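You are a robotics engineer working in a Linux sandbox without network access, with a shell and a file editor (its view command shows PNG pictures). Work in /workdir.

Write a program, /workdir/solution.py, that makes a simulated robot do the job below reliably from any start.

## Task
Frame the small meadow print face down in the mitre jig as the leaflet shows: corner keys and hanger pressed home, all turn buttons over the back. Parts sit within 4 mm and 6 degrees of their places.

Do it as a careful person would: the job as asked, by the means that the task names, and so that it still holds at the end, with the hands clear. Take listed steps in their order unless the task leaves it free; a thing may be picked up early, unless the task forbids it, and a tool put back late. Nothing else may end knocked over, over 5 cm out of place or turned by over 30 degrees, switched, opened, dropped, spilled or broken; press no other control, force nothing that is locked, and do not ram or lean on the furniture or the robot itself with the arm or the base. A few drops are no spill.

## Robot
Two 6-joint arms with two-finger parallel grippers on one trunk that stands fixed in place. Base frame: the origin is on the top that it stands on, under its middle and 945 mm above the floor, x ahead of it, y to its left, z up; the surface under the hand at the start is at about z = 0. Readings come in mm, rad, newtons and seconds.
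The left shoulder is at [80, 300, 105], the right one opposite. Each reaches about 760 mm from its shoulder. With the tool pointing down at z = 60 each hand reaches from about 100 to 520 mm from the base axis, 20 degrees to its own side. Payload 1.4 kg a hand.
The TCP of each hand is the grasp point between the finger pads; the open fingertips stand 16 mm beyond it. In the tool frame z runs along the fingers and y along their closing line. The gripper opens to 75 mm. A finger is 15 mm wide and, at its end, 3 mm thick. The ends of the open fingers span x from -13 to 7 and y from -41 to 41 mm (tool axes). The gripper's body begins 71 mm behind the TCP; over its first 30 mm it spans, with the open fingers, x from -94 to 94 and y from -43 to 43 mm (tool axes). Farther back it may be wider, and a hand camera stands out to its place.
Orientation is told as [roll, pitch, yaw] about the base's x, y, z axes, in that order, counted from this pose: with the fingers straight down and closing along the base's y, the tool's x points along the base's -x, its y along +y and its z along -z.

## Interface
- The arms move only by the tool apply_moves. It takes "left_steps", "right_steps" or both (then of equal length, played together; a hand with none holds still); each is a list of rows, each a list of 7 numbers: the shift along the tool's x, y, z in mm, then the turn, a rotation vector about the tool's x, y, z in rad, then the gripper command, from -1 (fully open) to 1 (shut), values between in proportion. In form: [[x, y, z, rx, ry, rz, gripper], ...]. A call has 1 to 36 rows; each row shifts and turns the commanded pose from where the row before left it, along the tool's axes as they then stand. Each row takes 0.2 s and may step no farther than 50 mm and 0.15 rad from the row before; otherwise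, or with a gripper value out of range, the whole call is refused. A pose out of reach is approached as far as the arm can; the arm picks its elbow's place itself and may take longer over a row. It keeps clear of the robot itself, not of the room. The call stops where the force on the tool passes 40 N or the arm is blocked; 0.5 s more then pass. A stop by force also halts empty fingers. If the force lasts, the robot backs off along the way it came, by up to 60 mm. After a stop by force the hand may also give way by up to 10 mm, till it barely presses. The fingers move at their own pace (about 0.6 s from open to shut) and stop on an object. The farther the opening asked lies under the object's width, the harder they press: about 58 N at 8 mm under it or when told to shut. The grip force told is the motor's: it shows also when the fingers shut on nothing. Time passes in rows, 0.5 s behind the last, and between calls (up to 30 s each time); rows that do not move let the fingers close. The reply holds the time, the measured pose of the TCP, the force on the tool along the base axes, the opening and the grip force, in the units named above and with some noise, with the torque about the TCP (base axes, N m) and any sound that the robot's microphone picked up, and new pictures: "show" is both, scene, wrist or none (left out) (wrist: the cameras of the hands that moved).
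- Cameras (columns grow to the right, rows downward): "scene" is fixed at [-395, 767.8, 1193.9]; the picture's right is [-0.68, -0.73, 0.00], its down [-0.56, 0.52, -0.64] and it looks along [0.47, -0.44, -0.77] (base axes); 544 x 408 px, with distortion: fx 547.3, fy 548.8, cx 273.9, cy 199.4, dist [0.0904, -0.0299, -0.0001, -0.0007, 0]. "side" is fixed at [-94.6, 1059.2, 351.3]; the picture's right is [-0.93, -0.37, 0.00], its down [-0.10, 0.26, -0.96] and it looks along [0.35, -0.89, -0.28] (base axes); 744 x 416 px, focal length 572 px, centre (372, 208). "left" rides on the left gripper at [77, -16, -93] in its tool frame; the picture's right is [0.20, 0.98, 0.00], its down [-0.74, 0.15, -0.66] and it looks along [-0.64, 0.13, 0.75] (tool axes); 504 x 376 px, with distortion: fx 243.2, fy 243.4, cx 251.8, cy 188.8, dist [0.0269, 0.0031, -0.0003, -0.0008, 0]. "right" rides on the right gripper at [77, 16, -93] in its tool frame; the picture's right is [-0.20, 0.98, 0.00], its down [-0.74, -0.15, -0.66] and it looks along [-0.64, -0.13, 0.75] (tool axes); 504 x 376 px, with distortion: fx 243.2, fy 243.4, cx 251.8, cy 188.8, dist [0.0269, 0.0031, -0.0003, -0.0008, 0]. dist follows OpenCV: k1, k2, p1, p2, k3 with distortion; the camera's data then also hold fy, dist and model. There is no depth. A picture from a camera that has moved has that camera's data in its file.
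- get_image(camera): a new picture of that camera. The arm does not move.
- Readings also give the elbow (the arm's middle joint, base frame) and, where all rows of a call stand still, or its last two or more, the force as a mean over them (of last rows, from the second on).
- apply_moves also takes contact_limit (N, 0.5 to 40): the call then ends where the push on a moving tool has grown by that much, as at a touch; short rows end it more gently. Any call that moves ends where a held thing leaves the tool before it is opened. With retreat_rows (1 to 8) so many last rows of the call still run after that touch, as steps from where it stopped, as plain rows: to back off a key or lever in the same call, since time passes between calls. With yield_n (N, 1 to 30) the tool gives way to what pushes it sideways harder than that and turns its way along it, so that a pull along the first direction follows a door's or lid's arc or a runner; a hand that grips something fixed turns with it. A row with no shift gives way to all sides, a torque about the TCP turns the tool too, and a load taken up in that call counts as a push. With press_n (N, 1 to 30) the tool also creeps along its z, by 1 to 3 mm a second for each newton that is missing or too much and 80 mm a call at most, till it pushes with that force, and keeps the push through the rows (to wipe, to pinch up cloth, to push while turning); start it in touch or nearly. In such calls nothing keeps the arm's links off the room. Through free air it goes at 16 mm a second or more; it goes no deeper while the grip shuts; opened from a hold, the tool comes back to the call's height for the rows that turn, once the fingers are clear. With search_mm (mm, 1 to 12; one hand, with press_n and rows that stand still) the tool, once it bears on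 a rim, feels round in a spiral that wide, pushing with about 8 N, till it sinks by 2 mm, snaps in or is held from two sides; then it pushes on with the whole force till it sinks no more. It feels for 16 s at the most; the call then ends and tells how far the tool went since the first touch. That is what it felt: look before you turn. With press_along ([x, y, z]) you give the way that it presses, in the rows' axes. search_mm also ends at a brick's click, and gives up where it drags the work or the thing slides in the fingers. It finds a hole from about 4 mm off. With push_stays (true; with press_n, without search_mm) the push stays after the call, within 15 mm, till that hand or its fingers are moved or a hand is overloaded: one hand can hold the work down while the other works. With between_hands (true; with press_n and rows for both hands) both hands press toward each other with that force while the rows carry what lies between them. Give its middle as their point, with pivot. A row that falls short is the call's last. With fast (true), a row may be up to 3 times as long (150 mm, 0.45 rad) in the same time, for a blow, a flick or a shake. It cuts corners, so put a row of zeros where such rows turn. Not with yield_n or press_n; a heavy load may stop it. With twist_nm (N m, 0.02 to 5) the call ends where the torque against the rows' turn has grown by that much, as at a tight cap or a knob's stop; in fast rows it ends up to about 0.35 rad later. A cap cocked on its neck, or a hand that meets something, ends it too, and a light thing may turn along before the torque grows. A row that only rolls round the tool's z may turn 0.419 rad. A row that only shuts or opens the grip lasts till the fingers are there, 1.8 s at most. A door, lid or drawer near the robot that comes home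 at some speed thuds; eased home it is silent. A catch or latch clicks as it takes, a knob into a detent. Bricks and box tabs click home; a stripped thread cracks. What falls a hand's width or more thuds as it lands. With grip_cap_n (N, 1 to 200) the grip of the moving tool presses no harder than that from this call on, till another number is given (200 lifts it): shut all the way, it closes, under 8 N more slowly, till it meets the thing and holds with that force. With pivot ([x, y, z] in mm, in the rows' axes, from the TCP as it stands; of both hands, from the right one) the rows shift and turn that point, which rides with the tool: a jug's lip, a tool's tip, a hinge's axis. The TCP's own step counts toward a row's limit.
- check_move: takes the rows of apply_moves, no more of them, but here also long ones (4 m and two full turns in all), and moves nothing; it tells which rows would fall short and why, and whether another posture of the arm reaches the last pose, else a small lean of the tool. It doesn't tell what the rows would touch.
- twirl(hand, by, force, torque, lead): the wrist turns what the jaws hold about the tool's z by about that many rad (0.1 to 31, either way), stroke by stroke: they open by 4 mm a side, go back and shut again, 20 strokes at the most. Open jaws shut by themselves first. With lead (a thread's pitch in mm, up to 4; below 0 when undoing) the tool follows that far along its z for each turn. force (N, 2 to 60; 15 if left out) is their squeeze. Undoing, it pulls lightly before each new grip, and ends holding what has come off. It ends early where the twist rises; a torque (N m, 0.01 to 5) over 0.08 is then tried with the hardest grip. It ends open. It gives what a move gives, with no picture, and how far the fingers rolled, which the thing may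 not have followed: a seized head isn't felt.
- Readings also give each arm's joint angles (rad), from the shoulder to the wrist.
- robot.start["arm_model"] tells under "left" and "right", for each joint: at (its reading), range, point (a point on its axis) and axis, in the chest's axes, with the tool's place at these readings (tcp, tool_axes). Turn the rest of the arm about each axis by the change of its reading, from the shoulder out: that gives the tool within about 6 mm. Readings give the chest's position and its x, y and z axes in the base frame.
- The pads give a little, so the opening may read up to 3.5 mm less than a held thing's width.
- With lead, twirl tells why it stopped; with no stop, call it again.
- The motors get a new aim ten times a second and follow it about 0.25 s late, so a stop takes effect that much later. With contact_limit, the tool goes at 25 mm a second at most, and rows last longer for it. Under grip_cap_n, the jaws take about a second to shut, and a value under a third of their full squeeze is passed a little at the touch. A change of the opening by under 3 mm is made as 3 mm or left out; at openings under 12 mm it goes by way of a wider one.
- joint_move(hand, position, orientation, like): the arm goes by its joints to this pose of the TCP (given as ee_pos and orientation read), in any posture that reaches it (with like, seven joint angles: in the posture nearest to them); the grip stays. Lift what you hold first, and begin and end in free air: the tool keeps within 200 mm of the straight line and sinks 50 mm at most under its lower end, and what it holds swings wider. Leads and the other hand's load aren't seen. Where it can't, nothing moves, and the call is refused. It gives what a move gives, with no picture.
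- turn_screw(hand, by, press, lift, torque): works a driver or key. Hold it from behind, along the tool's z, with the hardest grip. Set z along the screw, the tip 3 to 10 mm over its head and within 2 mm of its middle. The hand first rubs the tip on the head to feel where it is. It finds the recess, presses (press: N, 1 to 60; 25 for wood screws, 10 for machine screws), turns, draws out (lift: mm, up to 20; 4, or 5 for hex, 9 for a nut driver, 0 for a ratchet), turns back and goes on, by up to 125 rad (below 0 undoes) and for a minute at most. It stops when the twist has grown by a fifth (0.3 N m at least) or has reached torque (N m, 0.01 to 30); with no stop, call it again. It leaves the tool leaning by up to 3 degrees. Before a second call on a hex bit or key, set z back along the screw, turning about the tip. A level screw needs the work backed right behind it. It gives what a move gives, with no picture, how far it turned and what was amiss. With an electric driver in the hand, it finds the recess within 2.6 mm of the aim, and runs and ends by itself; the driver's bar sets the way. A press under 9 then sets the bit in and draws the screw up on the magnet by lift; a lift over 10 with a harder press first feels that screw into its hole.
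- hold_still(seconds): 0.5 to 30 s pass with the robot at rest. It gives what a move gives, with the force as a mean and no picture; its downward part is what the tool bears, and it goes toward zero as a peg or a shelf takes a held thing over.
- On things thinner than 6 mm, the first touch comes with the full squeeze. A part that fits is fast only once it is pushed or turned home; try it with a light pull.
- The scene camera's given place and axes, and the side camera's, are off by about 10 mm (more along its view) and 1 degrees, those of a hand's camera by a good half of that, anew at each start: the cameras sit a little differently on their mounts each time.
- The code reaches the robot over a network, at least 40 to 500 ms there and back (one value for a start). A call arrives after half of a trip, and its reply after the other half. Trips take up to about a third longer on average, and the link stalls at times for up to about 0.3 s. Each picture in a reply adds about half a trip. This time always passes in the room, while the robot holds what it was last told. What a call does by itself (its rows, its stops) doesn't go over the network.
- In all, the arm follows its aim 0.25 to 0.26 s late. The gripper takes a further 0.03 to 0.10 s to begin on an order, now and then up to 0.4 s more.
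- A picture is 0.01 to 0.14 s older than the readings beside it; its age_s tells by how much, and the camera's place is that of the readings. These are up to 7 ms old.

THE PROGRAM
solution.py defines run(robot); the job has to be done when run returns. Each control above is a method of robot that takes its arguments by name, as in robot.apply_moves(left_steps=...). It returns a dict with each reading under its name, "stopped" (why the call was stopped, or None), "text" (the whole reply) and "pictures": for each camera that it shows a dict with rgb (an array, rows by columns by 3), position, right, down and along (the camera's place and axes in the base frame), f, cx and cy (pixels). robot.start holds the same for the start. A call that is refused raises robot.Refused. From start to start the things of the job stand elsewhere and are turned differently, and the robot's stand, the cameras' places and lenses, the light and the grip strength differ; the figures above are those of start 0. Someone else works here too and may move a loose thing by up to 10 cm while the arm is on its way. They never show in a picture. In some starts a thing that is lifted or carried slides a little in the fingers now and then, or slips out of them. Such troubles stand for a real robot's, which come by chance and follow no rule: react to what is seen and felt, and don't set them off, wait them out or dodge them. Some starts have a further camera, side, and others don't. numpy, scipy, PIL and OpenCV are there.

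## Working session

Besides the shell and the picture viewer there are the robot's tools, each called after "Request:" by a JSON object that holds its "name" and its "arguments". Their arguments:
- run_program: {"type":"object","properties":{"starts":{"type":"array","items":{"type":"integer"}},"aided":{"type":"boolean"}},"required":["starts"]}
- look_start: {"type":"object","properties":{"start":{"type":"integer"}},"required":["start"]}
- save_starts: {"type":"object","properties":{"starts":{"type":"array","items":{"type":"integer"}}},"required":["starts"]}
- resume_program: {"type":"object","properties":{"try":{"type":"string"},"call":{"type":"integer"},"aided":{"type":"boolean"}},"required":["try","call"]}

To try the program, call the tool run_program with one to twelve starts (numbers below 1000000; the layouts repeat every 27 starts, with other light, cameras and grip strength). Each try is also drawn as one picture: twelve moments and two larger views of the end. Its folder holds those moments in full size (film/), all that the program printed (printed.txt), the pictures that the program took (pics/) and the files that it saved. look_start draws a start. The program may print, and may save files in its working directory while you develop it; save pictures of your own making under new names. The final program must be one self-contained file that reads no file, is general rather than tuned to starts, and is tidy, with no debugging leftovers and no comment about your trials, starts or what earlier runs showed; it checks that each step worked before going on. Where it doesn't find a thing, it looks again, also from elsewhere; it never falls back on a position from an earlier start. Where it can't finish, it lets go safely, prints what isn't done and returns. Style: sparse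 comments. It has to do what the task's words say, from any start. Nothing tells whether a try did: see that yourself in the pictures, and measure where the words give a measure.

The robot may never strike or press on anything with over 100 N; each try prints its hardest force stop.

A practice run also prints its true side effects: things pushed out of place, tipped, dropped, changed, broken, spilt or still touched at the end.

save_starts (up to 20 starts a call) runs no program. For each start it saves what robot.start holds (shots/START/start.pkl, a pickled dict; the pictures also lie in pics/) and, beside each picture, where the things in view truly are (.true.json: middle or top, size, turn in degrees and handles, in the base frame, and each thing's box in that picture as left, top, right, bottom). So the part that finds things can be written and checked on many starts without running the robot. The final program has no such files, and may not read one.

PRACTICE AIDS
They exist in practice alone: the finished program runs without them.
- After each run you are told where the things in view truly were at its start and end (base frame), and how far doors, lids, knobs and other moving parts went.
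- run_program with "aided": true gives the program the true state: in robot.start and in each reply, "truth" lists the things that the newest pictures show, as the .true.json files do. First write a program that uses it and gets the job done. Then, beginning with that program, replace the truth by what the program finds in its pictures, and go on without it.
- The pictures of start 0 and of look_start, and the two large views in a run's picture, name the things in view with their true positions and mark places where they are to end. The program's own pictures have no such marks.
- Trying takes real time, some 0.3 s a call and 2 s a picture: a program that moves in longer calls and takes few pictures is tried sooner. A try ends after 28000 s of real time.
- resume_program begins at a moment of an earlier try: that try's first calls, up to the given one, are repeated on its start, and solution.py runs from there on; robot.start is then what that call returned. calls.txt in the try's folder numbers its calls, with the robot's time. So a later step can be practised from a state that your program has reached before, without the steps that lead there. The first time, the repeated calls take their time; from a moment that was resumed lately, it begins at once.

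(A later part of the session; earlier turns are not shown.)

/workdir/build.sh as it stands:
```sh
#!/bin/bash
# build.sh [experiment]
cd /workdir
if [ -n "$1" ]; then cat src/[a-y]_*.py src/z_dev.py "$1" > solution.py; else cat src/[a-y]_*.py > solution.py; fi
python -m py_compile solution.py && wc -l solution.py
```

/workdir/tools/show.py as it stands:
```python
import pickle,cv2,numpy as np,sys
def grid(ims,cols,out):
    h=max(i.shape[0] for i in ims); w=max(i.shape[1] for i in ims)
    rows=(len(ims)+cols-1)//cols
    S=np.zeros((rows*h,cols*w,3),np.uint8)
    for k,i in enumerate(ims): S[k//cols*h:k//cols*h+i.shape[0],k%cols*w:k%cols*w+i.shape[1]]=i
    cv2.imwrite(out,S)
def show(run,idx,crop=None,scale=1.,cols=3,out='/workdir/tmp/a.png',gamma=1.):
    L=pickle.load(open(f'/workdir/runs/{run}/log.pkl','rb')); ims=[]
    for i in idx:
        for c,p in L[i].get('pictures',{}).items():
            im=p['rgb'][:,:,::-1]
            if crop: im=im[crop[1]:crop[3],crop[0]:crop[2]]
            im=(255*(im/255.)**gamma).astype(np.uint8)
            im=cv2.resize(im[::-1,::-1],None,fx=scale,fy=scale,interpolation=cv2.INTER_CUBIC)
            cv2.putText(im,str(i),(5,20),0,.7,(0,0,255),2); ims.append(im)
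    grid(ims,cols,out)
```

```bash
cd /workdir; cat src/f_job.py src/g_things.py
```

```text
# ---------------------------------------------------------------- the job

class Station:
    """The robot, the jig and what stands around them."""

    def __init__(self, robot):
        self.robot, self.reply = robot, robot.start
        self.random = np.random.default_rng(0)
        self.left, self.right = Arm(self, 'left'), Arm(self, 'right')
        self.arms = self.left, self.right
        room = np.eye(4)
        self.obstacles = {'bench': box(room, -300, 900, -1200, 1200, -100, 0), 'wall': box(room, 640, 900, -1200, 1200, 0, 900),
                          'leaflet': box(room, 430, 640, -330, 380, 0, 150), 'unseen': box(room, 230, 640, -700, 700, 0, 135)}

    def call(self, name, **arguments):
        reply = getattr(self.robot, name)(**arguments)
        if 'left_ee_pos' in reply:
            self.reply = reply
            for arm in self.arms:
                arm.update(reply)
        return reply

    def spot_jig(self, pic):
        """The jig's fit in a picture, starting from its arrow on the blue plate."""
        best = None
        for blob in pic.blobs('yellow', 120):
            P = pic.on_level(blob, JIG_LEVEL + PLATE_TOP)
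            middle = P.mean(0)
            around = pic.read('blue', middle + np.array(ring(circle(45), 0)))
            if (around > .5).sum() < 9:
                continue
            for yaw in range(0, 360, 20):
                T = flat(middle[0], middle[1], JIG_LEVEL, yaw)
                probes = app(T, ring([(22, 0), (3, 18), (3, -18), (-22, 0), (-12, 20), (-12, -20), (22, 17), (22, -17)], PLATE_TOP))
                if np.nansum((pic.read('yellow', probes) - .5) * np.repeat([1, -1], 4)) > 2.4:
                    fit = Fit([pic], JIG, T, [20, 20, 25, 6, 6, 10], (25, 16, 10, 6, 3, 2))
                    best = fit if best is None or fit.count > best.count else best
        return best if best and best.share > .6 and best.count > 150 else None

    def find_jig(self):
        for arm in self.arms:
            arm.lift(50)
        for arm in self.arms:
            arm.park()
        for y, arm in itertools.product((60, -60, 180), self.arms):
            fit = self.spot_jig(arm.view((300, y * arm.side, 0), 360, -60 * arm.side, 15))
            if fit:
                return flat(*fit.T[:2, 3], JIG_LEVEL, yaw_of(fit.T))
        raise Failed('the jig was not found')

    def set_jig(self, J):
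        self.jig = J
        self.obstacles['jig'] = box(J, -108, 108, -135, 135, -JIG_LEVEL, 0)
        self.obstacles['plate'] = box(J, -58, 58, -84, 84, 0, PLATE_TOP)
        for a, b in itertools.product((1, -1), repeat=2):
            self.obstacles[f'side block {a} {b}'] = box(J, a * 90, a * 104, b * 70, b * 129, 0, 10)
            self.obstacles[f'end block {a} {b}'] = box(J, a * 45, a * 104, b * 115, b * 129, 0, 10)
        self.obstacles['leaflet'] = box(J @ shift(135, 0, -JIG_LEVEL) @ turn(y=27), 0, 200, -225, 225, 0, 320)

    def calibration_poses(self, arm, count):
        """Well spread views of the jig."""
        poses = []
        for _ in range(3000):
            heading, tilt, roll, distance = self.random.uniform((-115, -15, -25, 185), (115, 50, 25, 260))
            T = arm.viewpoint(self.jig[:3, 3], distance, arm.heading_to(self.jig[:3, 3]) + heading, tilt, roll)
            if margin(arm.joints(T)) > .1 and arm.room(T) > 25:
                poses.append(T)
            if len(poses) == 150:
                break
        Q = np.array([arm.joints(T) for T in poses]) * [3, 2, 2, 1.5, 1.5, 1]
        chosen = [int(norm(Q - Q.mean(0), axis=1).argmin())]
        while len(chosen) < count:
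            chosen.append(int(norm(Q[:, None] - Q[chosen], axis=2).min(1).argmax()))
        return [poses[i] for i in sorted(chosen, key=lambda i: Q[i, 5])]

    def calibrate(self):
        """Learns where each camera sits and how each arm's readings err, from views of the jig."""
        rough = self.find_jig()
        self.set_jig(rough)
        self.obstacles['unseen'] = box(np.eye(4), 230, 640, -700, rough[1, 3] - 160, 0, 135)
        self.obstacles['low'] = box(np.eye(4), 0, 640, -700, 750, 0, 30)
        views, x = [], np.zeros(63)
        for arm in self.arms:
            arm.other.park()
            shots = []
            for i, T in enumerate(self.calibration_poses(arm, 9)):
                arm.gap = (OPEN, 45)[i % 2]
                arm.travel(T)
                shots.append((arm.look(), arm.q, arm.way))
            arm.mount, share = fit_mount([s[0] for s in shots], arm.side)
            for pic, q, way in shots:
                pic = Picture(pic.data, arm.mount, pic.opening, arm.cal.pose(q, way) @ arm.mount)
                fit = self.spot_jig(pic)
                if fit:
                    views.append((arm.side, q, way, arm.mount @ inv(pic.T) @ fit.T))
            if share < .5 or sum(v[0] == arm.side for v in views) < 5:
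                raise Failed(f'the {arm.name} camera could not be calibrated')
            for _ in range(2):
                x, cals, J = fit_calibration(views, rough, x)
            self.left.cal, self.right.cal = cals[1], cals[-1]
            self.set_jig(J)
            arm.gap = OPEN
            arm.park()


# ---------------------------------------------------------------- finding the loose parts

class Kind:
    """A sort of part: its looks, its extent, and how it can be gripped."""

    def __init__(self, name, shape, extent, balls, width=0., grasps=(), turns=(0,)):
        self.name, self.shape, self.extent, self.balls = name, shape, extent, balls
        self.width, self.grasps, self.turns = width, grasps, turns


class Thing:
    def __init__(self, kind, T):
        self.kind, self.T, self.placed = kind, T, False

    def box(self):
        return box(self.T, *self.kind.extent)

    def distance(self, p):
        return box_gaps(np.array([[*p, 0]]), [self.box()])[0]


def grasp(x, y, z, heading, pitch):
    """Tool pose on a part, with the fingers' lowest corner at height z."""
    return downward((x, y, z + 5.7 * abs(np.sin(rad(pitch)))), heading, pitch) @ shift(z=-TIP)


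def moulding_kind(name):
    half = LENGTHS[name] / 2
    balls = np.vstack([beads([(14 - half, 0, 11), (half - 14, 0, 11)], 15, 14), beads([(3 - half, -12, 11), (half - 3, -12, 11)], 5, 60)])
    grasps = [(abs(x) / 20 + (pitch / 14) ** 2, grasp(x, -3, 10.5, heading, pitch))
              for x in (0, 22, -22, 40, -40) for heading in (0, 180) for pitch in (0, 12, 25, 40, -10)]
    return Kind(name, MOULDINGS[name], (-half, half, -15, 15, 0, DEPTH), balls, 24., grasps)


KINDS = {name: moulding_kind(name) for name in LENGTHS}
KINDS['key'] = Kind('key', KEY, (-10, 10, -6, 6, 0, 16), beads([(-5, 0, 7), (5, 0, 7)], 7, 10), 20.,
                    [(abs(pitch) / 10, grasp(0, 0, 8, heading, pitch)) for heading in (90, -90) for pitch in (0, 10, 22, 35, -10)],
                    (0, 180))
KINDS['hanger'] = Kind('hanger', HANGER, (-9, 28, -9, 9, 0, 9), beads([(0, 0, 7), (20, 0, 7)], 8, 10), 18.,
                       [(abs(pitch) / 10 + abs(wrap(heading, 180)) / 15, grasp(0, 0, 2.5, heading, pitch))
                        for heading in (0, 180, 20, -20, 160, -160) for pitch in (0, 10, 22, 35, -10)])


def lying(T, level):
    return flat(T[0, 3], T[1, 3], level, yaw_of(T))


def spot_mouldings(pics, level=0., cell=2.5):
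    """Mouldings in these pictures: a match of their footprints in a view from above, then of their outlines."""
    X, Y = np.meshgrid(np.arange(-40, 660, cell), np.arange(-720, 880, cell), indexing='ij')
    total, count = np.zeros(X.shape), np.zeros(X.shape)
    for pic in pics:
        seen = np.minimum(*[pic.read('solid', np.stack([X, Y, X * 0 + level + z], -1)) for z in (3, 18)])
        weight = ~np.isnan(seen) / (1 + (np.hypot(X - pic.T[0, 3], Y - pic.T[1, 3]) / 200) ** 4)
        total, count = total + weight * np.nan_to_num(seen - .5), count + weight
    top = (total / (count + .01)).astype(np.float32)
    u, v = np.meshgrid(*[np.arange(-56, 57) * cell] * 2, indexing='ij')
    guesses = []
    for name, length in LENGTHS.items():
        scores = []
        for yaw in rad(np.arange(0, 180, 4)):
            along, across = abs(u * np.cos(yaw) + v * np.sin(yaw)) - length / 2, abs(v * np.cos(yaw) - u * np.sin(yaw))
            parts = (along < -20) & (across < 9), (along < -20) & (across > 18) & (across < 26), (along > 0) & (along < 18) & (across < 12)
            kernel = sum(w * part / part.sum() for w, part in zip((1.2, -.5, -.3), parts))
            scores.append(cv2.filter2D(top, -1, kernel.astype(np.float32), borderType=cv2.BORDER_CONSTANT))
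        best, yaws = np.max(scores, 0), np.argmax(scores, 0) * 4.
        for i, j in np.argwhere((best > .42) & (best == cv2.dilate(best, np.ones((9, 9))))):
            guesses.append((best[i, j], KINDS[name], flat(X[i, j], Y[i, j], level, yaws[i, j])))
    found = []
    for _, kind, T in sorted(guesses, key=lambda g: -g[0])[:24]:
        if any(thing.distance(T[:3, 3]) < 3 for thing in found):
            continue
        others = [(thing.kind.shape, thing.T) for thing in found]
        near = sorted((pic for pic in pics if pic.pixels(app(T, [(x, 0, 10) for x in (-80, -40, 0, 40, 80)]))[1].sum() > 1),
                      key=lambda pic: norm(pic.T[:3, 3] - T[:3, 3]))[:3]
        fit = max((Fit(near, kind.shape.among(S, others), S, [10, 5, 1, .5, .5, 4], (10, 6, 4, 2))
                   for S in (T @ shift(y=3), T @ turn(z=180) @ shift(y=3))), key=lambda fit: fit.share)
        fit = best_fit(near, kind.shape.among(fit.T, others), [fit.T @ shift(x) for x in (0, 6, -6)], [5, 2, 1, .5, .5, 1], good=.7)
        beyond = app(fit.T, [[(a * (kind.extent[1] + 6), -6, z) for z in (2, 11, 20)] for a in (1, -1)])
        if fit.share > .5 and fit.count > 60 and np.any([pic.read('solid', beyond) < .2 for pic in pics], (0, 2)).all():
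            found.append(Thing(kind, lying(fit.T, level)))
    return found


def spot_small(pic, level=0., near=None, kinds=('key', 'hanger')):
    """Keys and hangers in a picture, by the silhouettes of its yellow patches."""
    found = []
    for blob in pic.blobs('yellow', 35):
        middle = pic.on_level(blob.mean(0), level + 7)
        distance = norm(middle - pic.T[:3, 3])
        if distance > 430 or not 100 < len(blob) * (distance / pic.f[0]) ** 2 < 900 or (near is not None and norm(middle - near) > 130):
            continue
        r = int(30 * pic.f[0] / distance)
        uv = (blob.mean(0).round() + np.stack(np.meshgrid(*[np.arange(-r, r + 1, 1 + r // 25)] * 2), -1)).reshape(-1, 2)
        uv = uv[(uv >= 0).all(1) & (uv < pic.size).all(1)]
        uv = uv[grab(pic.hidden, uv) < .5]
        D, yellow = pic.ray(uv), grab(pic.maps['yellow'], uv)
        guesses = []
        for kind in map(KINDS.get, kinds):
            for yaw in range(0, 360 // len(kind.turns), 12):
                T = flat(middle[0], middle[1], level, yaw) @ shift(-np.mean(kind.extent[:2]) * .7)
                inside = kind.shape.seen_material(inv(pic.T) @ T, D) != 'none'
                guesses.append((np.minimum(inside, yellow).sum() / np.maximum(inside, yellow).sum(), kind, T))
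        fits = [(Fit([pic], kind.shape, T, [4, 4, .5, .5, .5, 12], (5, 3, 2, 2)), kind)
                for overlap, kind, T in sorted(guesses, key=lambda g: -g[0])[:5] if overlap > .5]
        if fits:
            fit, kind = max(fits, key=lambda f: f[0].share)
            if fit.share > .6 and fit.count > 14:
                found.append(Thing(kind, lying(fit.T, level)))
    return found


def rack_shape(names):
    shape = Shape().join(HOLDER)
    for name in set(names) - {'glazing'}:
        shape.join(SHEETS[name], in_rack(name))
    return shape


def spot_rack(pic, names):
    """Fit of the rack with these sheets in it, from the best match of its brown parts."""
    shape, best, guesses = rack_shape(names), None, []
    for blob in sorted(pic.blobs('solid', 350), key=len, reverse=True):
        guess = pic.on_level(blob.mean(0), 35)
        if 200 < guess[0] < 640 and all(norm(guess - other) > 110 for other in guesses):
            guesses.append(guess)
    for guess in guesses[:2]:
        middle, r = pic.pixels(np.array([[*guess[:2], 50.]]))[0][0], int(190 * pic.f[0] / norm(pic.T[:3, 3] - guess))
        uv = (middle + np.stack(np.meshgrid(*[np.arange(-r, r, max(3, r // 22))] * 2), -1)).reshape(-1, 2)
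        uv = uv[(uv >= 0).all(1) & (uv < pic.size).all(1)]
        uv = uv[grab(pic.hidden, uv) < .5] if len(uv) else uv
        if len(uv) < 200:
            continue
        D, brown = pic.ray(uv), grab(pic.maps['solid'], uv)

        def score(v):
            seen = shape.seen_material(inv(pic.T) @ flat(v[0], v[1], 0, v[2]), D)
            return np.where((seen == 'holder') | (seen == 'back'), brown - .45, -.2 * brown * (seen != 'none')).sum()

        starts = [np.array([guess[0] + x, guess[1] + y, yaw]) for x in (-50, 0, 50) for y in range(-90, 91, 18) for yaw in (-30, -15, 0, 15, 30)]
        for v in sorted(starts, key=score)[-3:]:
            for step in 16, 8, 8, 4, 4, 2:
                v = max((v + np.array(d) * [1.5, .7, .5] * step for d in itertools.product((0, -1, 1), repeat=3)), key=score)
            fit = Fit([pic], shape, flat(v[0], v[1], 0, v[2]), [6, 6, 2, .4, .4, 3], (9, 6, 4, 3, 2))
            best = fit if best is None or fit.count * fit.share > best.count * best.share else best
    return best if best and best.share > .55 and best.count > 150 else None
```

```bash
cd /workdir; cat src/h_handling.py src/i_frame.py
```

```text
# ---------------------------------------------------------------- picking and placing

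class Lost(Failed):
    """A part is not where it was."""


class Handler(Station):
    """Keeps track of the loose parts and carries them."""

    def __init__(self, robot):
        super().__init__(robot)
        self.things = []

    def put(self, thing, T):
        thing.T = T
        self.obstacles[thing] = thing.box()
        if thing not in self.things:
            self.things.append(thing)

    def forget(self, thing):
        self.things.remove(thing)
        del self.obstacles[thing]

    def named(self, *names):
        return [thing for thing in self.things if thing.kind.name in names]

    def scene(self, thing, T):
        """The thing's shape at T among whatever may hide it."""
        held = [arm.load for arm in self.arms]
        others = [(t.kind.shape, t.T) for t in self.things if t is not thing and t not in held and t.distance(T[:3, 3]) < 170]
        return thing.kind.shape.among(T, others + [(JIG, self.jig)] * bool(norm(T[:2, 3] - self.jig[:2, 3]) < 200))

    def level_at(self, p):
        x, y, _ = abs(app(inv(self.jig), p))
        return JIG_LEVEL + PLATE_TOP if x < 58 and y < 84 else JIG_LEVEL if x < 108 and y < 135 else 0.

    def spot(self, pics, names):
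        """Adds the parts of these sorts that are new in the pictures."""
        if names[0] in LENGTHS:
            found = spot_mouldings(pics)
        else:
            found = [t for t in spot_small(pics[-1]) if box_gaps(np.array([[*t.T[:3, 3], 0]]), [self.obstacles['leaflet']])[0] > 0]
        for thing in found:
            if all(other.distance(thing.T[:3, 3]) > 9 for other in self.things) and -20 < thing.T[0, 3] < 600:
                self.put(thing, thing.T)

    def vantages(self, arm, cells):
        """Poses from which this arm's camera looks at the bench, each with how well it shows each cell."""
        pic, found = Picture(arm.picture.data, arm.mount, OPEN), []
        for _ in range(700):
            x, y, heading, tilt, roll, distance = self.random.uniform((80, -150, -115, -15, -35, 270), (480, 680, 115, 40, 35, 370))
            target = np.array([x, y * arm.side, 0])
            T = arm.viewpoint(target, distance, arm.heading_to(target) + heading, tilt, roll)
            q = arm.joints(T)
            if margin(q) > .05 and T[2, 3] > 150 and arm.clearance(q, OPEN, other=False) > 25:
                pic.T = T @ arm.mount
                rays = cells - pic.T[:3, 3]
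                seen = pic.pixels(cells)[1] & ~covered(rays, moved(pose(-pic.T[:3, 3]), arm.balls(q)[-14:]))
                if 'sheets' in self.obstacles:
                    M, half = self.obstacles['sheets']
                    seen &= cast(np.c_[np.vstack([np.eye(3), -np.eye(3)]), -np.tile(half, 2)] @ M, pic.T[:3, 3], rays) > 1
                found.append((arm, T, seen * ramp(norm(rays, axis=1), 470, 380) * ramp(-rays[:, 2] / norm(rays, axis=1), .55, .75)))
        return found

    def search(self, wanted, near, spread=230.):
        """Looks over the bench, first around a place, till the wanted number of each sort is known."""
        cells = np.array([(x, y, 10.) for x in range(20, 620, 25) for y in range(-640, 760, 25)])
        weight = np.exp(-.5 * (norm((cells - near)[:, :2], axis=1) / spread) ** 2) + .01
        pics, vantages = [], []
        while any(len(self.named(name)) < n for name, n in wanted.items()):
            if len(pics) == 20:
                raise Failed('not found: ' + ', '.join(name for name, n in wanted.items() if len(self.named(name)) < n))
            vantages = vantages or [v for arm in self.arms for v in self.vantages(arm, cells)]
            arm, T, seen = vantages.pop(int(np.argmax([v[2] @ weight for v in vantages])))
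            arm.gap = OPEN
            arm.travel(T)
            pics.append(self.look(arm))
            weight *= 1 - .85 * seen
            self.spot(pics[-6:], list(wanted))

    def look(self, arm):
        """A picture; if the jig is in it, it corrects the arm's idea of where it is."""
        pic = arm.look()
        if norm(arm.T[:2, 3] - self.jig[:2, 3]) < 190 and arm.T[2, 3] < 200:
            for holder in self.arms:
                if holder.load:
                    holder.load.T = holder.T @ holder.hold
            others = [(t.kind.shape, t.T) for t in self.things if t.distance(self.jig[:3, 3]) < 170]
            fit = Fit([pic], JIG.among(self.jig, others), self.jig, [.7, .7, .5, .1, .1, .12], (5, 3, 2, 2))
            say('anchor', fit.share, fit.count, tw(inv(self.jig) @ fit.T))
            if fit.share > .6 and fit.count > 50:
                arm.fix = self.jig @ inv(fit.T) @ arm.fix
                pic.T = arm.T @ arm.mount
        return pic

    def refit(self, thing, pic, slack=(5, 5, 1.2, .5, .5, 5)):
        starts = [thing.T @ shift(x) for x in (0, -4, 4, -9, 9)]
        fit = best_fit([pic], self.scene(thing, thing.T), starts, slack, (10, 7, 5, 3, 2))
        say('refit', fit.share, fit.count, tw(inv(thing.T) @ fit.T))
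        return fit.T if fit.share > .55 and fit.count > 14 else None

    def grips(self, arm, thing, T, among=None):
        """Cost of each grasp by which this arm can take or leave the thing at T."""
        costs = {}
        for i in range(len(thing.kind.grasps)) if among is None else among:
            cost, G = thing.kind.grasps[i]
            q = arm.joints(T @ G)
            spare = min(margin(q), margin(arm.joints(shift(z=22) @ T @ G)))
            if spare > .02:
                room = arm.clearance(q, thing.kind.width + 12, (thing, 'low', 'bench', 'plate', 'jig'), False)
                if room > 1:
                    costs[i] = cost + .15 / min(spare, .3) + 6 / min(room, 8)
        return costs

    def rests(self, thing, on_plate):
        """Free places to change the grip at: on the jig's centre plate, or on the bench beside the jig."""
        if not on_plate:
            side = np.sign(thing.T[1, 3] - self.jig[1, 3])
            places = [flat(x, side * y, -JIG_LEVEL, yaw) for x in (-60, 10) for y in (200, 270, 340) for yaw in range(0, 360, 20)]
        elif thing.kind.name in LENGTHS:
            places = [flat(0, y, PLATE_TOP, yaw) for y in (0, 12, 24, 38, -24) for yaw in range(0, 360, 15)]
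        else:
            places = [flat(x, y, PLATE_TOP, yaw) for x, y in ((0, 55), (0, -55), (-30, -45), (-30, 45)) for yaw in range(0, 360, 30)]
        skip = thing, 'low', 'bench', *('plate', 'jig') * on_plate
        boxes = [b for name, b in self.obstacles.items() if name not in skip]
        return [self.jig @ T for T in places if box_gaps(moved(self.jig @ T, thing.kind.balls), boxes).min() > (4 if on_plate else 15)]

    def plan(self, thing, goal):
        """Cost, arm, grasp and end of the first carry on the best way to the goal, and whether it is the last."""
        starts = {arm: self.grips(arm, thing, thing.T) for arm in self.arms}
        goals = [goal @ turn(z=a) for a in thing.kind.turns]
        ways = [(starts[arm][i] + cost, arm, i, T, True) for arm in self.arms for T in goals
                for i, cost in self.grips(arm, thing, T, starts[arm]).items()]
        ends = [(arm, self.grips(arm, thing, T)) for arm in self.arms for T in goals]
        for on_plate in True, False:
            if min([np.inf] + [way[0] for way in ways]) < (12 if on_plate else 25):
                break
            for T in self.rests(thing, on_plate):
                firsts = [(starts[arm][i] + cost, arm, i) for arm in self.arms for i, cost in self.grips(arm, thing, T, starts[arm]).items()]
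                seconds = firsts and [costs[i] + cost for arm, costs in ends for i, cost in self.grips(arm, thing, T, costs).items()]
                ways += [(7 + cost + min(seconds), arm, i, T, False) for cost, arm, i in firsts if seconds]
        return min(ways, key=lambda way: way[0]) if ways else (np.inf, None, None, None, False)

    def pick(self, arm, thing, G):
        """Looks again from close by and grips; False if the thing lies elsewhere now."""
        kind = thing.kind
        arm.gap = OPEN
        arm.travel(arm.above(thing.T @ G, 60))
        T = self.refit(thing, self.look(arm))
        if T is None:
            raise Lost(f'the {kind.name} is gone')
        distance, angle = apart(T, thing.T)
        self.put(thing, lying(T, (T[2, 3] + self.level_at(T[:3, 3])) / 2))
        if distance > 9 or angle > 12:
            return False
        goal = thing.T @ G
        arm.gap = kind.width + 15
        arm.move(shift(z=16) @ goal)
        arm.settle(shift(z=16) @ goal, 1.5, 3, 1.5, tries=4)
        arm.move(goal)
        arm.settle(goal, 1, 1, 1.5, tries=4)
        if apart(arm.T, goal)[0] < 3.5:
            hold = inv(arm.T) @ thing.T
            arm.fingers(0)
            say('grip', arm.opening, tw(inv(goal) @ arm.T))
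            if -4.5 < arm.opening - kind.width < 2:
                arm.load, arm.hold = thing, squared(hold, G)
                arm.lift(65)
                return True
            arm.fingers(kind.width + 15)
        arm.lift(60)
        raise Lost(f'the {kind.name} was missed')

    def check_hold(self, arm):
        """Measures how the load sits in the fingers; gives the picture."""
        thing = arm.load
        if arm.opening < thing.kind.width - 5:
            raise Slipped(f'the {thing.kind.name} slipped out')
        pic = self.look(arm)
        pads = arm.T @ shift(z=TIP - 4)
        T = arm.T @ arm.hold
        shape = Shape().join(thing.kind.shape, inv(pads) @ T)
        fit = best_fit([pic], shape, [pads @ shift(x) for x in (0, -3, 3)], [2, .2, .8, .2, .6, .2])
        if fit.share < .75:
            starts = [pads @ shift(x) @ turn(y=a) for a in (0, -10, 10, -20, 20) for x in (0, -6, 6, -12, 12)]
            slid = best_fit([pic], shape, starts, [5, .2, 4, .2, 8, .2], (16, 11, 7, 5, 3, 2))
            fit = slid if slid.share > fit.share + .08 else fit
        say('hold', fit.share, fit.count, tw(inv(pads) @ fit.T))
        if fit.share > .5:
            arm.hold = inv(arm.T) @ fit.T @ inv(pads) @ T
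        return pic

    def let_go(self, arm, T):
        thing = arm.load
        arm.fingers(thing.kind.width + 11)
        arm.load = None
        self.put(thing, T)

    def bear(self, arm, T, across=None, **tolerances):
        """Takes the load straight to this pose, closely if a tolerance is given; gives its offset from it."""
        arm.move(T @ inv(arm.hold), 8)
        if across:
            arm.settle(T @ inv(arm.hold), across, point=arm.hold[:3, 3], **tolerances)
        return self.offset(arm, T)

    def offset(self, arm, T):
        error = inv(T) @ arm.T @ arm.hold
        say('offset', tw(error), arm.force)
        return error[:3, 3]

    def stand_back(self, arm, thing):
        """Rises from a thing that was let go, and looks how it lies."""
        arm.lift(25)
        arm.gap = OPEN
        arm.lift(35)
        T = self.refit(thing, self.look(arm), (3, 3, 3, 2, 2, 3))
        if T is None:
            raise Lost(f'the {thing.kind.name} is not where it was put')
        self.put(thing, T)

    def set_down(self, arm, goal):
        thing = arm.load
        self.bear(arm, shift(z=7) @ goal, 1.5, height=3, angle=1.5, tries=3)
        self.bear(arm, shift(z=-1.5) @ goal)
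        self.let_go(arm, lying(arm.T @ arm.hold, goal[2, 3]))
        arm.lift(40)

    def bring(self, name, count, goal, fit_in):
        """Carries one of so many parts of a sort over its goal, where fit_in sets it in and tells whether that worked."""
        near = goal[:3, 3]
        for _ in range(10):
            self.search({name: count}, near, 90)
            ways = [(self.plan(thing, goal), thing) for thing in self.named(name) if not thing.placed]
            (cost, arm, i, T, last), thing = min(ways, key=lambda way: way[0][0])
            if arm is None:
                raise Failed(f'no way was found to carry the {name}')
            say('plan', name, thing.T[:3, 3], cost, arm.name, i, T[:3, 3], yaw_of(T), last)
            try:
                if self.pick(arm, thing, thing.kind.grasps[i][1]):
                    arm.travel(arm.above(T @ inv(arm.hold), 45))
                    pic = self.check_hold(arm)
                    if not last:
                        self.set_down(arm, T)
                    elif fit_in(arm, T, pic):
                        thing.placed = True
                        return thing
            except (Lost, Slipped) as trouble:
                say('TROUBLE', trouble)
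                near = (thing.T if isinstance(trouble, Lost) else arm.T)[:3, 3]
                arm.load = None
                self.forget(thing)
        raise Failed(f'the {name} could not be fitted')


def squared(hold, G):
    """How a thing sits once the pads have centred and aligned it: only the shifts and the turn in their plane remain."""
    v = untwist(hold @ G)
    return twist(v * [1, 0, 1, 0, 1, 0]) @ inv(G)


# ---------------------------------------------------------------- the frame

class Joiner(Handler):
    """Lays the mouldings and keys their corners."""

    def find_rack(self, names):
        arm = self.right
        for y, heading in (-350, 0), (-250, 15), (-450, -10), (-350, 25), (-350, -25), (-150, 0), (-550, 0):
            arm.gap = OPEN
            fit = spot_rack(arm.view(np.array([420., self.jig[1, 3] + y, 40]), 340, heading, 15, 15), names)
            if fit:
                self.set_rack(lying(fit.T, 0))
                return
        raise Failed('the sheets were not found')

    def set_rack(self, T):
        self.rack = T
        self.obstacles.pop('unseen', None)
        self.obstacles['holder'] = box(T, -60, 60, -95, 95, 0, 26)
        self.obstacles['sheets'] = box(T, -90, 90, -82, 78, 0, 134)

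    def lay_moulding(self, arm, goal, pic):
        thing = arm.load
        for offset, across in ((0, -6, 28), 1.5), ((0, -6, 15), None), ((0, -.6, 14), 1.), ((0, 0, 9), .6), ((0, 0, -2), None):
            self.bear(arm, goal @ pose(offset), across, height=2, angle=.6, tries=5)
        for radius in 3, 5, 7:
            if self.offset(arm, goal)[2] < 1:
                break
            arm.wiggle(shift(z=-8) @ goal @ inv(arm.hold), radius)
        self.offset(arm, goal)
        self.let_go(arm, goal)
        self.stand_back(arm, thing)
        ends = [(x, 0, 0) for x in thing.kind.extent[:2]]
        return (abs(app(inv(goal) @ thing.T, ends) - ends) < [2, 1.8, 2.5]).all()

    def press_key(self, arm, goal, pic):
        thing = arm.load
        corner = goal @ shift(z=-8)
        slot = Fit([pic], KEY_SLOT.among(corner, [(KEY, arm.T @ arm.hold)]), corner, [1, 1, .2, 0, 0, 1], (5, 3, 2, 2))
        say('slot', slot.share, slot.count, tw(inv(corner) @ slot.T))
        if slot.share > .5:
            goal = lying(slot.T, goal[2, 3])
        self.bear(arm, goal @ shift(z=17), .4, height=1, angle=1)
        self.bear(arm, goal @ shift(z=12))
        self.bear(arm, goal @ shift(z=4))
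        self.let_go(arm, arm.T @ arm.hold)
        self.stand_back(arm, thing)
        say('key in', tw(inv(goal) @ thing.T))
        T = arm.T
        top = app(thing.T, (0, 0, 16))
        tool = goal @ inv(arm.hold)
        tool = pose(top + [0, 0, 4], tool[:3, :3]) @ shift(z=-TIP)
        arm.gap = 0
        arm.move(shift(z=10) @ tool)
        arm.move(tool)
        arm.settle(tool, 1, 2, 2)
        reply = arm.press(26, 10)
        say('pressed', app(inv(goal) @ arm.T, (0, 0, TIP)), tw(inv(tool) @ arm.T), arm.force, reply['text'][:0])
        arm.lift(30)
        say('lifted', app(inv(goal) @ arm.T, (0, 0, TIP)), tw(inv(tool) @ arm.T), arm.force)
        arm.renew_aim()
        self.put(thing, goal)
        self.stand_back(arm, thing)
        say('key home', tw(inv(goal) @ thing.T))
        return True

    def build_frame(self):
        self.search({'short': 2, 'long': 2}, self.jig[:3, 3] + [0, 330, 0])
        for side, (name, slot) in SIDES.items():
            self.bring(name, 2, self.jig @ slot, self.lay_moulding)
            checkpoint(self, side)
        self.find_rack(THICKNESS)
        self.search({'key': 4, 'hanger': 1}, self.jig[:3, 3] + [-40, -300, 0])
        checkpoint(self, 'small')
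        for corner in CORNERS:
            self.bring('key', 4, self.jig @ corner @ shift(z=8), self.press_key)
            checkpoint(self, 'key')
```

```bash
cd /workdir; cat src/z_dev.py dev/x3.py tools/lib.py tools/fake.py
```

```text
# ---------------------------------------------------------------- development harness
import pickle, glob, os, io, traceback, time as _time
np.set_printoptions(precision=2, suppress=True, linewidth=170)
_log = open('log.txt', 'w', buffering=1)
_S = dict(calls=0, pics=0, job=None)
def say(*a): print(f"[{_S['calls']} p{_S['pics']}]", *[round(x, 2) if isinstance(x, float) else x for x in a], file=_log)
def tw(T): return untwist(T) * [1, 1, 1, 57.3, 57.3, 57.3]
class _Proxy:
    def __init__(s, r): s.r = r; s.start = r.start; s.Refused = r.Refused
    def __getattr__(s, n):
        f = getattr(s.r, n)
        def g(**k):
            _S['calls'] += 1
            try: r = f(**k)
            except s.Refused as e:
                say('REFUSED', n, e); raise
            odd = {a: b for a, b in r.items() if b and not any(w in a for w in ('ee_pos', 'orientation', 'force', 'torque', 'opening', 'joint', 'elbow', 'chest', 'text', 'time', 'pictures', 'truth'))}
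            if odd: say('ODD', n, {a: b for a, b in k.items() if 'steps' not in a}, str(odd)[:400])
            return r
        return g
_look = Arm.look
def _logged_look(self):
    pic = _look(self); _S['pics'] += 1
    if _S['pics'] > _S.get('most', 999): raise RuntimeError('too many pictures')
    d = dict(pic.data); d['rgb'] = cv2.imencode('.png', d['rgb'])[1]
    with open('pics.pkl', 'ab') as f: pickle.dump((_S['pics'], self.side, d, pic.mount, pic.opening, pic.T, self.q, self.way), f)
    return pic
Arm.look = _logged_look
class _Keep:
    def __init__(s, data): s.data = data
class _P(pickle.Pickler):
    def persistent_id(s, o):
        if isinstance(o, _Proxy): return 'robot'
        if isinstance(o, type) and globals().get(o.__name__) is o and o.__module__ == _P.__module__: return o.__name__
        if isinstance(o, Kind): return ('kind', o.name)
def checkpoint(job, name):
    for a in job.arms: a.picture = _Keep(a.picture.data)
    with open(f"ck_{job.reply['time']:.1f}.pkl", 'wb') as f: _P(f).dump((job, _S['calls']))
    say('CHECKPOINT', name, 't', job.reply['time'])
def restore(robot):
    for p in sorted(glob.glob(f"/workdir/runs/*/ck_{robot.start['time']:.1f}.pkl"))[::-1]:
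        u = pickle.Unpickler(open(p, 'rb')); u.persistent_load = lambda k: robot if k == 'robot' else KINDS[k[1]] if isinstance(k, tuple) else globals().get(k)
        job, n = u.load()
        if norm(np.array(job.reply['left_ee_pos']) - robot.start['left_ee_pos']) + norm(np.array(job.reply['right_ee_pos']) - robot.start['right_ee_pos']) < 2:
            _S['calls'] = n; say('restored', p); return job
    raise RuntimeError('no checkpoint at %s' % robot.start['time'])
def dev_run(robot, cls, body):
    robot = _Proxy(robot); t = _time.time(); c = _time.process_time()
    job = restore(robot) if robot.start['time'] > 0 else cls(robot)
    _S['job'] = job
    try: body(job)
    except Exception:
        say(traceback.format_exc()); print(traceback.format_exc().strip().split(chr(10))[-1][-100:])
    say('END real', _time.time() - t, 'cpu', _time.process_time() - c)
def body(job):
    if job.reply['time'] == 0:
        job.calibrate(); say('jig', job.jig[:3, 3]); checkpoint(job, 'calibrated')
    _S['most'] = _S['pics'] + 65
    job.build_frame()
    for a in job.arms: a.park()
def run(robot): dev_run(robot, Joiner, body)
import glob,pickle,sys,json,time
sys.path[:0]=['/workdir/tools']
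for _f in sorted(glob.glob('/workdir/src/[a-y]_*.py')): exec(compile(open(_f).read(),_f,'exec'))
np.set_printoptions(precision=2, suppress=True, linewidth=170)
from show import grid
def overlay(pic,items=(),scale=2,gamma=.8,box=None,flip=True,rgb=None,text=''):
    src=np.clip(pic.im if rgb is None else rgb,0,255)
    im=cv2.resize((255*(src[:,:,::-1]/255)**gamma).astype(np.uint8),None,fx=scale,fy=scale,interpolation=cv2.INTER_CUBIC)
    for shape,T in items:
        uv=shape.outline(pic,inv(pic.T)@T,gap=3/scale*1.5)[1] if isinstance(shape,Shape) else pic.pixels(app(T,shape))[0]
        for u in (uv+.5)*scale-.5:
            if 0<=u[0]<im.shape[1]-1 and 0<=u[1]<im.shape[0]-1: im[int(u[1]+.5),int(u[0]+.5)]=(0,255,0)
    if box is not None:
        if len(box)==2:
            c=pic.pixels(np.array([box[0]],float))[0][0]; h=box[1]; c=np.clip(c,h,pic.size-h); box=[c[0]-h,c[1]-h,c[0]+h,c[1]+h]
        b=(np.array(box)*scale).astype(int); im=im[b[1]:b[3],b[0]:b[2]]
    im=np.ascontiguousarray(im[::-1,::-1] if flip else im)
    if text: cv2.putText(im,str(text),(4,18),0,.6,(0,0,255),2)
    return im
def mapview(pic):
    m=pic.maps; return (m['blue'][...,None]*[0,0,255]+m['yellow'][...,None]*[255,255,0]+m['wood'][...,None]*[200,0,0]+m['finger'][...,None]*[0,110,0]+pic.hidden[...,None]*[40,40,40]).astype(np.float32)
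def qof(r,c): return joints_for(1 if c=='left' else -1,pose(r[c+'_ee_pos'],Rotation.from_euler('xyz',r[c+'_orientation']).as_matrix()@DOWN))
def oldpics(run,cal='006_start4'):
    xs,Jg,mounts,_=pickle.load(open('/workdir/tmp/cal.pkl','rb'))[cal]; L=pickle.load(open(f'/workdir/runs/{run}/log.pkl','rb')); out={}
    for i,r in enumerate(L):
        for c,d in r.get('pictures',{}).items():
            sd=1 if c=='left' else -1; q=qof(r,c)
            out[i]=Picture(d,mounts[sd],r[c+'_opening'],Calibration(sd,xs[sd]).pose(q,np.clip((q-qof(L[i-1],c))/.002,-1,1))@mounts[sd])
    return out,Jg
def rectify(pic,T,x0,x1,y0,y1,res,gamma=.7,ticks=5):
    X,Y=np.meshgrid(np.arange(x0,x1,res),np.arange(y1,y0,-res)); uv=pic.pixels(app(T,np.stack([X,Y,0*X],-1)))[0].astype(np.float32)
    im=cv2.remap(pic.im,uv[...,0],uv[...,1],cv2.INTER_CUBIC); im=(255*(np.clip(im[:,:,::-1],0,255)/255)**gamma).astype(np.uint8)
    if ticks:
        for x in np.arange(np.ceil(x0/ticks)*ticks,x1,ticks):
            for y in np.arange(np.ceil(y0/ticks)*ticks,y1,ticks): cv2.circle(im,(int((x-x0)/res+.5),int((y1-y)/res+.5)),2 if x==0 or y==0 else 1,(0,255,0),-1)
    return im
def shapefit(make,P,names,views,reaches=(4,3,2,2),slack=(3,3,3,2,2,2),sig=2.):
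    """views: [pics,T]; make(P) must keep its edges in order."""
    P=np.array(P,float); sig=np.ones(len(P))*sig
    for reach in reaches:
        S=make(P); dE=[(make(P+e*.01).edges-S.edges)/.01 for e in np.eye(len(P))]; A=np.diag(1/sig**2); B=np.zeros(len(P)); al=[]
        for v in views:
            v[1]=Fit(v[0],S,v[1],slack,(reach,reach)).T; T=v[1]; Js=[];Jp=[];R=[]
            for pic in v[0]:
                C=inv(pic.T)@T; X,uv,N,k=S.outline(pic,C,2.)
                if not len(X): continue
                ok,at=find_edges(pic,uv,N,k,reach); X,N,at=X[ok],N[ok],at[ok]
                a=S.edges[:,0]; d=S.edges[:,1]-a; t=np.clip(((X[:,None]-a)*d).sum(2)/(d*d).sum(1),0,1); i=norm(a+t[...,None]*d-X[:,None],axis=2).argmin(1); t=t[np.arange(len(i)),i][:,None]
                f=lambda C,X:((pic.project(app(C,X))-at)*N).sum(1); r=f(C,X); R.append(r)
                Jp.append(np.stack([(f(C@twist(e*1e-4),X)-r)/1e-4 for e in np.eye(6)],1)); Js.append(np.stack([(f(C,X+.01*(D[i,0]*(1-t)+D[i,1]*t))-r)/.01 for D in dE],1))
            if not R: continue
            r=np.concatenate(R); w=np.sqrt(1/(1+(r/(reach/4))**2))[:,None]; Jp=np.vstack(Jp)*w; Js=np.vstack(Js)*w; s=np.r_[slack[:3],rad(slack[3:])]+1e-6
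            Hp=Jp.T@Jp+np.diag(1/s**2); K=Js.T@Jp@np.linalg.inv(Hp); A+=Js.T@Js-K@Jp.T@Js; B+=Js.T@(r*w[:,0])-K@Jp.T@(r*w[:,0]); al.append(r)
        P=P-np.linalg.solve(A,B); al=np.concatenate(al)
    print(len(al),'med',np.median(abs(al)).round(3),dict(zip(names.split(),P.round(2).tolist())),'sd',np.sqrt(np.diag(np.linalg.inv(A))).round(2))
    return P
def rundir(run):
    import os
    return f'/workdir/runs/{run}' if os.path.isdir(f'/workdir/runs/{run}') else sorted(glob.glob(f'/workdir/runs/{run}*'))[0]
def loadpics(run):
    run=rundir(run); out={}
    class Lazy(dict):
        def __getitem__(s,i):
            n,side,d,m,o,T,q,way=dict.__getitem__(s,i); d=dict(d); d['rgb']=cv2.imdecode(d['rgb'],1); p=Picture(d,m,o,T); p.side,p.q,p.way,p.data=side,q,way,d; return p
    out=Lazy()
    with open(run+'/pics.pkl','rb') as f:
        while True:
            try: x=pickle.load(f); out[x[0]]=x
            except EOFError: return out
def loadjob(run,k=-1):
    p=sorted(glob.glob(rundir(run)+'/ck_*.pkl'),key=lambda p:float(p.split('ck_')[1][:-4]))[k]
    u=pickle.Unpickler(open(p,'rb')); u.persistent_load=lambda k:KINDS[k[1]] if isinstance(k,tuple) else globals().get(k); return u.load()[0]
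def sheet(run,idx,scale=.8,cols=4,gamma=.8,out='/workdir/tmp/a.png'):
    P=loadpics(run); grid([overlay(P[i],scale=scale,gamma=gamma,text=i) for i in idx if i in P],cols,out)
def truth(start):
    out=[]
    for f in glob.glob(f'/workdir/shots/{start if start<30 else start%27}/pics/*.true.json'):
        t=json.load(open(f))
        for x in (t if isinstance(t,list) else t['things']):
            k=x.get('centre')
            if not any(y['name']==x['name'] and y.get('centre')==k for y in out): out.append(x)
    return out
def rehide(p,job):
    a=job.left if p.side>0 else job.right
    for x in job.arms: x.load=None
    p.hide(a.balls(p.q)[-14:]); return p
def near_truth(t,start):
    c=app(t.T,(np.mean(t.kind.extent[:2]),0,0)); b=min((x for x in truth(start) if 'size' in x),key=lambda x:norm(np.array(x['centre'][:2])-c[:2]))
    return b['name'],(c[:2]-b['centre'][:2]).round(1),round(wrap(yaw_of(t.T)-b['yaw']),1)
class _Keep: pass
say=lambda *a:None
tw=lambda T: (untwist(T)*[1,1,1,57.3,57.3,57.3]).round(2)
checkpoint=say
class Fake:
    """Ideal robot for checking the planning code offline."""
    class Refused(Exception): pass
    def __init__(s,start=4):
        s.start=pickle.load(open(f'/workdir/shots/{start}/start.pkl','rb')); s.r=dict(s.start); s.n=0
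        s.T={c:pose(s.start[c+'_ee_pos'],Rotation.from_euler('xyz',s.start[c+'_orientation']).as_matrix()@DOWN) for c in('left','right')}
    def rep(s):
        for c,T in s.T.items(): s.r[c+'_ee_pos']=T[:3,3].tolist(); s.r[c+'_orientation']=Rotation.from_matrix(T[:3,:3]@DOWN).as_euler('xyz').tolist()
        return dict(s.r)
    def apply_moves(s,**k):
        for c in s.T:
            for row in k.get(c+'_steps',[]):
                assert norm(row[:3])<=50 and norm(row[3:6])<=.15; s.T[c]=s.T[c]@twist(row[:6]); s.n+=1; s.r[c+'_opening']=(1-row[6])*37.5
        return s.rep()
    def joint_move(s,**k): return s.rep()
    def get_image(s,camera): return s.rep()
```

View /workdir/start0/pics/000_scene.png

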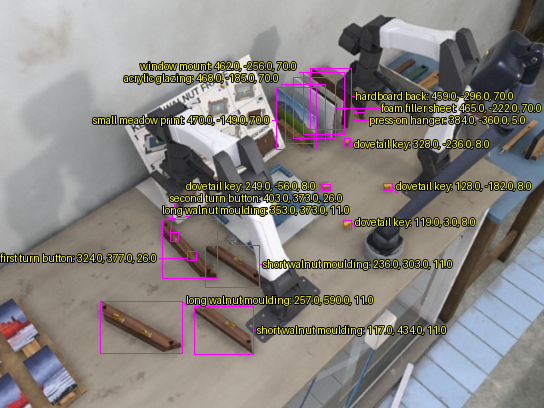

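```bash
cd /workdir; ./build.sh dev/x3.py
```

```text
1551 solution.py
```

Request:
{"name": "run_program", "arguments": {"starts": [1,10,19], "aided": true}}

```text
start 1: the program ran to its end; ended at 406 s after 262 calls; force stops 0; side effects: none; picture: runs/012_start1/film.png
truly, at the start (base frame, mm): long walnut moulding middle [264.0, 86.0, 11.0], turned 8.0 degrees; short walnut moulding middle [497.0, 304.0, 11.0], turned 8.0 degrees; long walnut moulding middle [309.0, 456.0, 11.0], turned 13.0 degrees; short walnut moulding middle [319.0, 229.0, 11.0], turned -5.0 degrees; acrylic glazing middle [478.0, -410.0, 70.0], turned 15.0 degrees; window mount middle [496.0, -479.0, 70.0], turned 15.0 degrees; small meadow print middle [468.0, -375.0, 70.0], turned 15.0 degrees; foam filler sheet middle [487.0, -446.0, 70.0], turned 15.0 degrees; hardboard back middle [506.0, -517.0, 70.0], turned 15.0 degrees; dovetail key middle [177.0, -503.0, 8.0], turned 178.0 degrees; dovetail key middle [217.0, -246.0, 8.0], turned 38.0 degrees; dovetail key middle [262.0, -472.0, 8.0], turned 22.0 degrees; dovetail key middle [285.0, -312.0, 8.0], turned 165.0 degrees; press-on hanger middle [350.0, -568.0, 5.0], turned -145.0 degrees; sixth turn button middle [329.0, 230.0, 26.0], turned to 0.0 degrees (shut 0.0, open 110.0); third turn button middle [507.0, 307.0, 26.0], turned to 0.0 degrees (shut 0.0, open 110.0)
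truly, at the end (base frame, mm): long walnut moulding middle [374.0, -85.0, 23.0], turned 90.0 degrees; short walnut moulding middle [497.0, 304.0, 11.0], turned 8.0 degrees; long walnut moulding middle [226.0, -87.0, 27.0], turned -90.0 degrees; short walnut moulding middle [301.0, -185.0, 23.0], turned 0.0 degrees; acrylic glazing middle [478.0, -410.0, 70.0], turned 15.0 degrees; window mount middle [496.0, -479.0, 70.0], turned 15.0 degrees; small meadow print middle [468.0, -375.0, 70.0], turned 15.0 degrees; foam filler sheet middle [487.0, -446.0, 70.0], turned 15.0 degrees; hardboard back middle [506.0, -517.0, 70.0], turned 15.0 degrees; dovetail key middle [177.0, -503.0, 8.0], turned 178.0 degrees; dovetail key middle [217.0, -246.0, 8.0], turned 38.0 degrees; dovetail key middle [262.0, -472.0, 8.0], turned 22.0 degrees; dovetail key middle [285.0, -312.0, 8.0], turned 165.0 degrees; press-on hanger middle [350.0, -568.0, 5.0], turned -145.0 degrees; fourth turn button middle [229.0, -57.0, 41.0], turned to 0.0 degrees (shut 0.0, open 110.0); fifth turn button middle [229.0, -136.0, 44.0], turned to 0.0 degrees (shut 0.0, open 110.0)
truly, parts that move: sixth turn button turns from 0 (shut) to 110 (open) degrees: 0 at the start, 0 to 0 on the way, 0 at the end; third turn button turns from 0 (shut) to 110 (open) degrees: 0 at the start, 0 to 0 on the way, 0 at the end; fourth turn button turns from 0 (shut) to 110 (open) degrees: 0 at the start, 0 to 0 on the way, 0 at the end; first turn button turns from 0 (shut) to 110 (open) degrees: 0 at the start, 0 to 0 on the way, 0 at the end; second turn button turns from 0 (shut) to 110 (open) degrees: 0 at the start, 0 to 0 on the way, 0 at the end; fifth turn button turns from 0 (shut) to 110 (open) degrees: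 0 at the start, 0 to 0 on the way, 0 at the end
<run_path>.Failed: no way was found to carry the long

start 10: the program ran to its end; ended at 499 s after 333 calls; force stops 0; side effects: none; picture: runs/012_start10/film.png
truly, at the start (base frame, mm): long walnut moulding middle [299.0, 358.0, 11.0], turned 2.0 degrees; short walnut moulding middle [367.0, 502.0, 11.0], turned 1.0 degrees; long walnut moulding middle [466.0, 614.0, 11.0], turned -147.0 degrees; short walnut moulding middle [386.0, 427.0, 11.0], turned 1.0 degrees; acrylic glazing middle [468.0, -203.0, 70.0], turned 0.0 degrees; window mount middle [468.0, -273.0, 70.0], turned 1.0 degrees; small meadow print middle [468.0, -167.0, 70.0], turned 0.0 degrees; foam filler sheet middle [468.0, -240.0, 70.0], turned 0.0 degrees; hardboard back middle [469.0, -314.0, 70.0], turned 1.0 degrees; dovetail key middle [132.0, 68.0, 8.0], turned -35.0 degrees; dovetail key middle [381.0, -386.0, 8.0], turned -65.0 degrees; dovetail key middle [226.0, -284.0, 8.0], turned -92.0 degrees; second turn button middle [348.0, 362.0, 26.0], turned to 0.0 degrees (shut 0.0, open 110.0); slotted sheet holder middle [468.0, -240.0, 13.0], turned -89.0 degrees; sixth turn button middle [396.0, 430.0, 26.0], turned to 0.0 degrees (shut 0.0, open 110.0); first turn button middle [270.0, 359.0, 26.0], turned to 0.0 degrees (shut 0.0, open 110.0)
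truly, at the end (base frame, mm): long walnut moulding middle [374.0, 115.0, 23.0], turned 90.0 degrees; short walnut moulding middle [367.0, 502.0, 11.0], turned 1.0 degrees; long walnut moulding middle [226.0, 116.0, 26.0], turned -90.0 degrees; short walnut moulding middle [300.0, 15.0, 23.0], turned 0.0 degrees; acrylic glazing middle [468.0, -203.0, 70.0], turned 0.0 degrees; window mount middle [468.0, -273.0, 70.0], turned 1.0 degrees; small meadow print middle [468.0, -167.0, 70.0], turned 0.0 degrees; foam filler sheet middle [468.0, -240.0, 70.0], turned 0.0 degrees; hardboard back middle [469.0, -314.0, 70.0], turned 1.0 degrees; dovetail key middle [132.0, 68.0, 8.0], turned -35.0 degrees; dovetail key middle [381.0, -386.0, 8.0], turned -65.0 degrees; dovetail key middle [226.0, -284.0, 8.0], turned -92.0 degrees; dovetail key middle [240.0, -87.0, 8.0], turned 96.0 degrees; press-on hanger middle [363.0, -74.0, 5.0], turned 38.0 degrees; fourth turn button middle [228.0, 145.0, 42.0], turned to 0.0 degrees (shut 0.0, open 110.0); fifth turn button middle [228.0, 66.0, 40.0], turned to 0.0 degrees (shut 0.0, open 110.0)
truly, parts that move: second turn button turns from 0 (shut) to 110 (open) degrees: 0 at the start, 0 to 0 on the way, 0 at the end; sixth turn button turns from 0 (shut) to 110 (open) degrees: 0 at the start, 0 to 0 on the way, 0 at the end; first turn button turns from 0 (shut) to 110 (open) degrees: 0 at the start, 0 to 0 on the way, 0 at the end; third turn button turns from 0 (shut) to 110 (open) degrees: 0 at the start, 0 to 0 on the way, 0 at the end; fifth turn button turns from 0 (shut) to 110 (open) degrees: 0 at the start, 0 to 0 on the way, 0 at the end; fourth turn button turns from 0 (shut) to 110 (open) degrees: 0 at the start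, 0 to 0 on the way, 0 at the end
<run_path>.Failed: no way was found to carry the long

start 19: the program ran to its end; ended at 323 s after 135 calls; force stops 0; side effects: none; picture: runs/012_start19/film.png
truly, at the start (base frame, mm): long walnut moulding middle [274.0, 126.0, 11.0], turned -17.0 degrees; short walnut moulding middle [240.0, 286.0, 11.0], turned -1.0 degrees; long walnut moulding middle [308.0, 374.0, 11.0], turned 1.0 degrees; short walnut moulding middle [490.0, 252.0, 11.0], turned -165.0 degrees; acrylic glazing middle [418.0, -399.0, 70.0], turned 12.0 degrees; window mount middle [433.0, -470.0, 70.0], turned 12.0 degrees; small meadow print middle [411.0, -364.0, 70.0], turned 12.0 degrees; foam filler sheet middle [426.0, -436.0, 70.0], turned 12.0 degrees; hardboard back middle [442.0, -508.0, 70.0], turned 12.0 degrees; dovetail key middle [229.0, -345.0, 8.0], turned 21.0 degrees; dovetail key middle [176.0, -461.0, 8.0], turned -96.0 degrees; dovetail key middle [316.0, -515.0, 8.0], turned -2.0 degrees; dovetail key middle [149.0, -122.0, 8.0], turned -5.0 degrees; press-on hanger middle [196.0, -503.0, 5.0], turned -79.0 degrees; fifth turn button middle [357.0, 377.0, 26.0], turned to 0.0 degrees (shut 0.0, open 110.0); sixth turn button middle [480.0, 248.0, 26.0], turned to 0.0 degrees (shut 0.0, open 110.0)
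truly, at the end (base frame, mm): long walnut moulding middle [274.0, 126.0, 11.0], turned -17.0 degrees; short walnut moulding middle [240.0, 286.0, 11.0], turned -1.0 degrees; long walnut moulding middle [308.0, 374.0, 11.0], turned 1.0 degrees; short walnut moulding middle [490.0, 252.0, 11.0], turned -165.0 degrees; acrylic glazing middle [418.0, -399.0, 70.0], turned 12.0 degrees; window mount middle [433.0, -470.0, 70.0], turned 12.0 degrees; small meadow print middle [411.0, -364.0, 70.0], turned 12.0 degrees; foam filler sheet middle [426.0, -436.0, 70.0], turned 12.0 degrees; hardboard back middle [442.0, -508.0, 70.0], turned 12.0 degrees; dovetail key middle [229.0, -345.0, 8.0], turned 21.0 degrees; dovetail key middle [176.0, -461.0, 8.0], turned -96.0 degrees; dovetail key middle [316.0, -515.0, 8.0], turned -2.0 degrees; dovetail key middle [149.0, -122.0, 8.0], turned -5.0 degrees; slotted sheet holder middle [426.0, -436.0, 13.0], turned -78.0 degrees; third turn button middle [250.0, 288.0, 26.0], turned to 0.0 degrees (shut 0.0, open 110.0); fifth turn button middle [357.0, 377.0, 26.0], turned to 0.0 degrees (shut 0.0, open 110.0)
truly, parts that move: fifth turn button turns from 0 (shut) to 110 (open) degrees: 0 at the start, 0 to 0 on the way, 0 at the end; sixth turn button turns from 0 (shut) to 110 (open) degrees: 0 at the start, 0 to 0 on the way, 0 at the end; fourth turn button turns from 0 (shut) to 110 (open) degrees: 0 at the start, 0 to 0 on the way, 0 at the end; third turn button turns from 0 (shut) to 110 (open) degrees: 0 at the start, 0 to 0 on the way, 0 at the end; first turn button turns from 0 (shut) to 110 (open) degrees: 0 at the start, 0 to 0 on the way, 0 at the end; second turn button turns from 0 (shut) to 110 (open) degrees: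 0 at the start, 0 to 0 on the way, 0 at the end
<run_path>.Failed: not found: long
```

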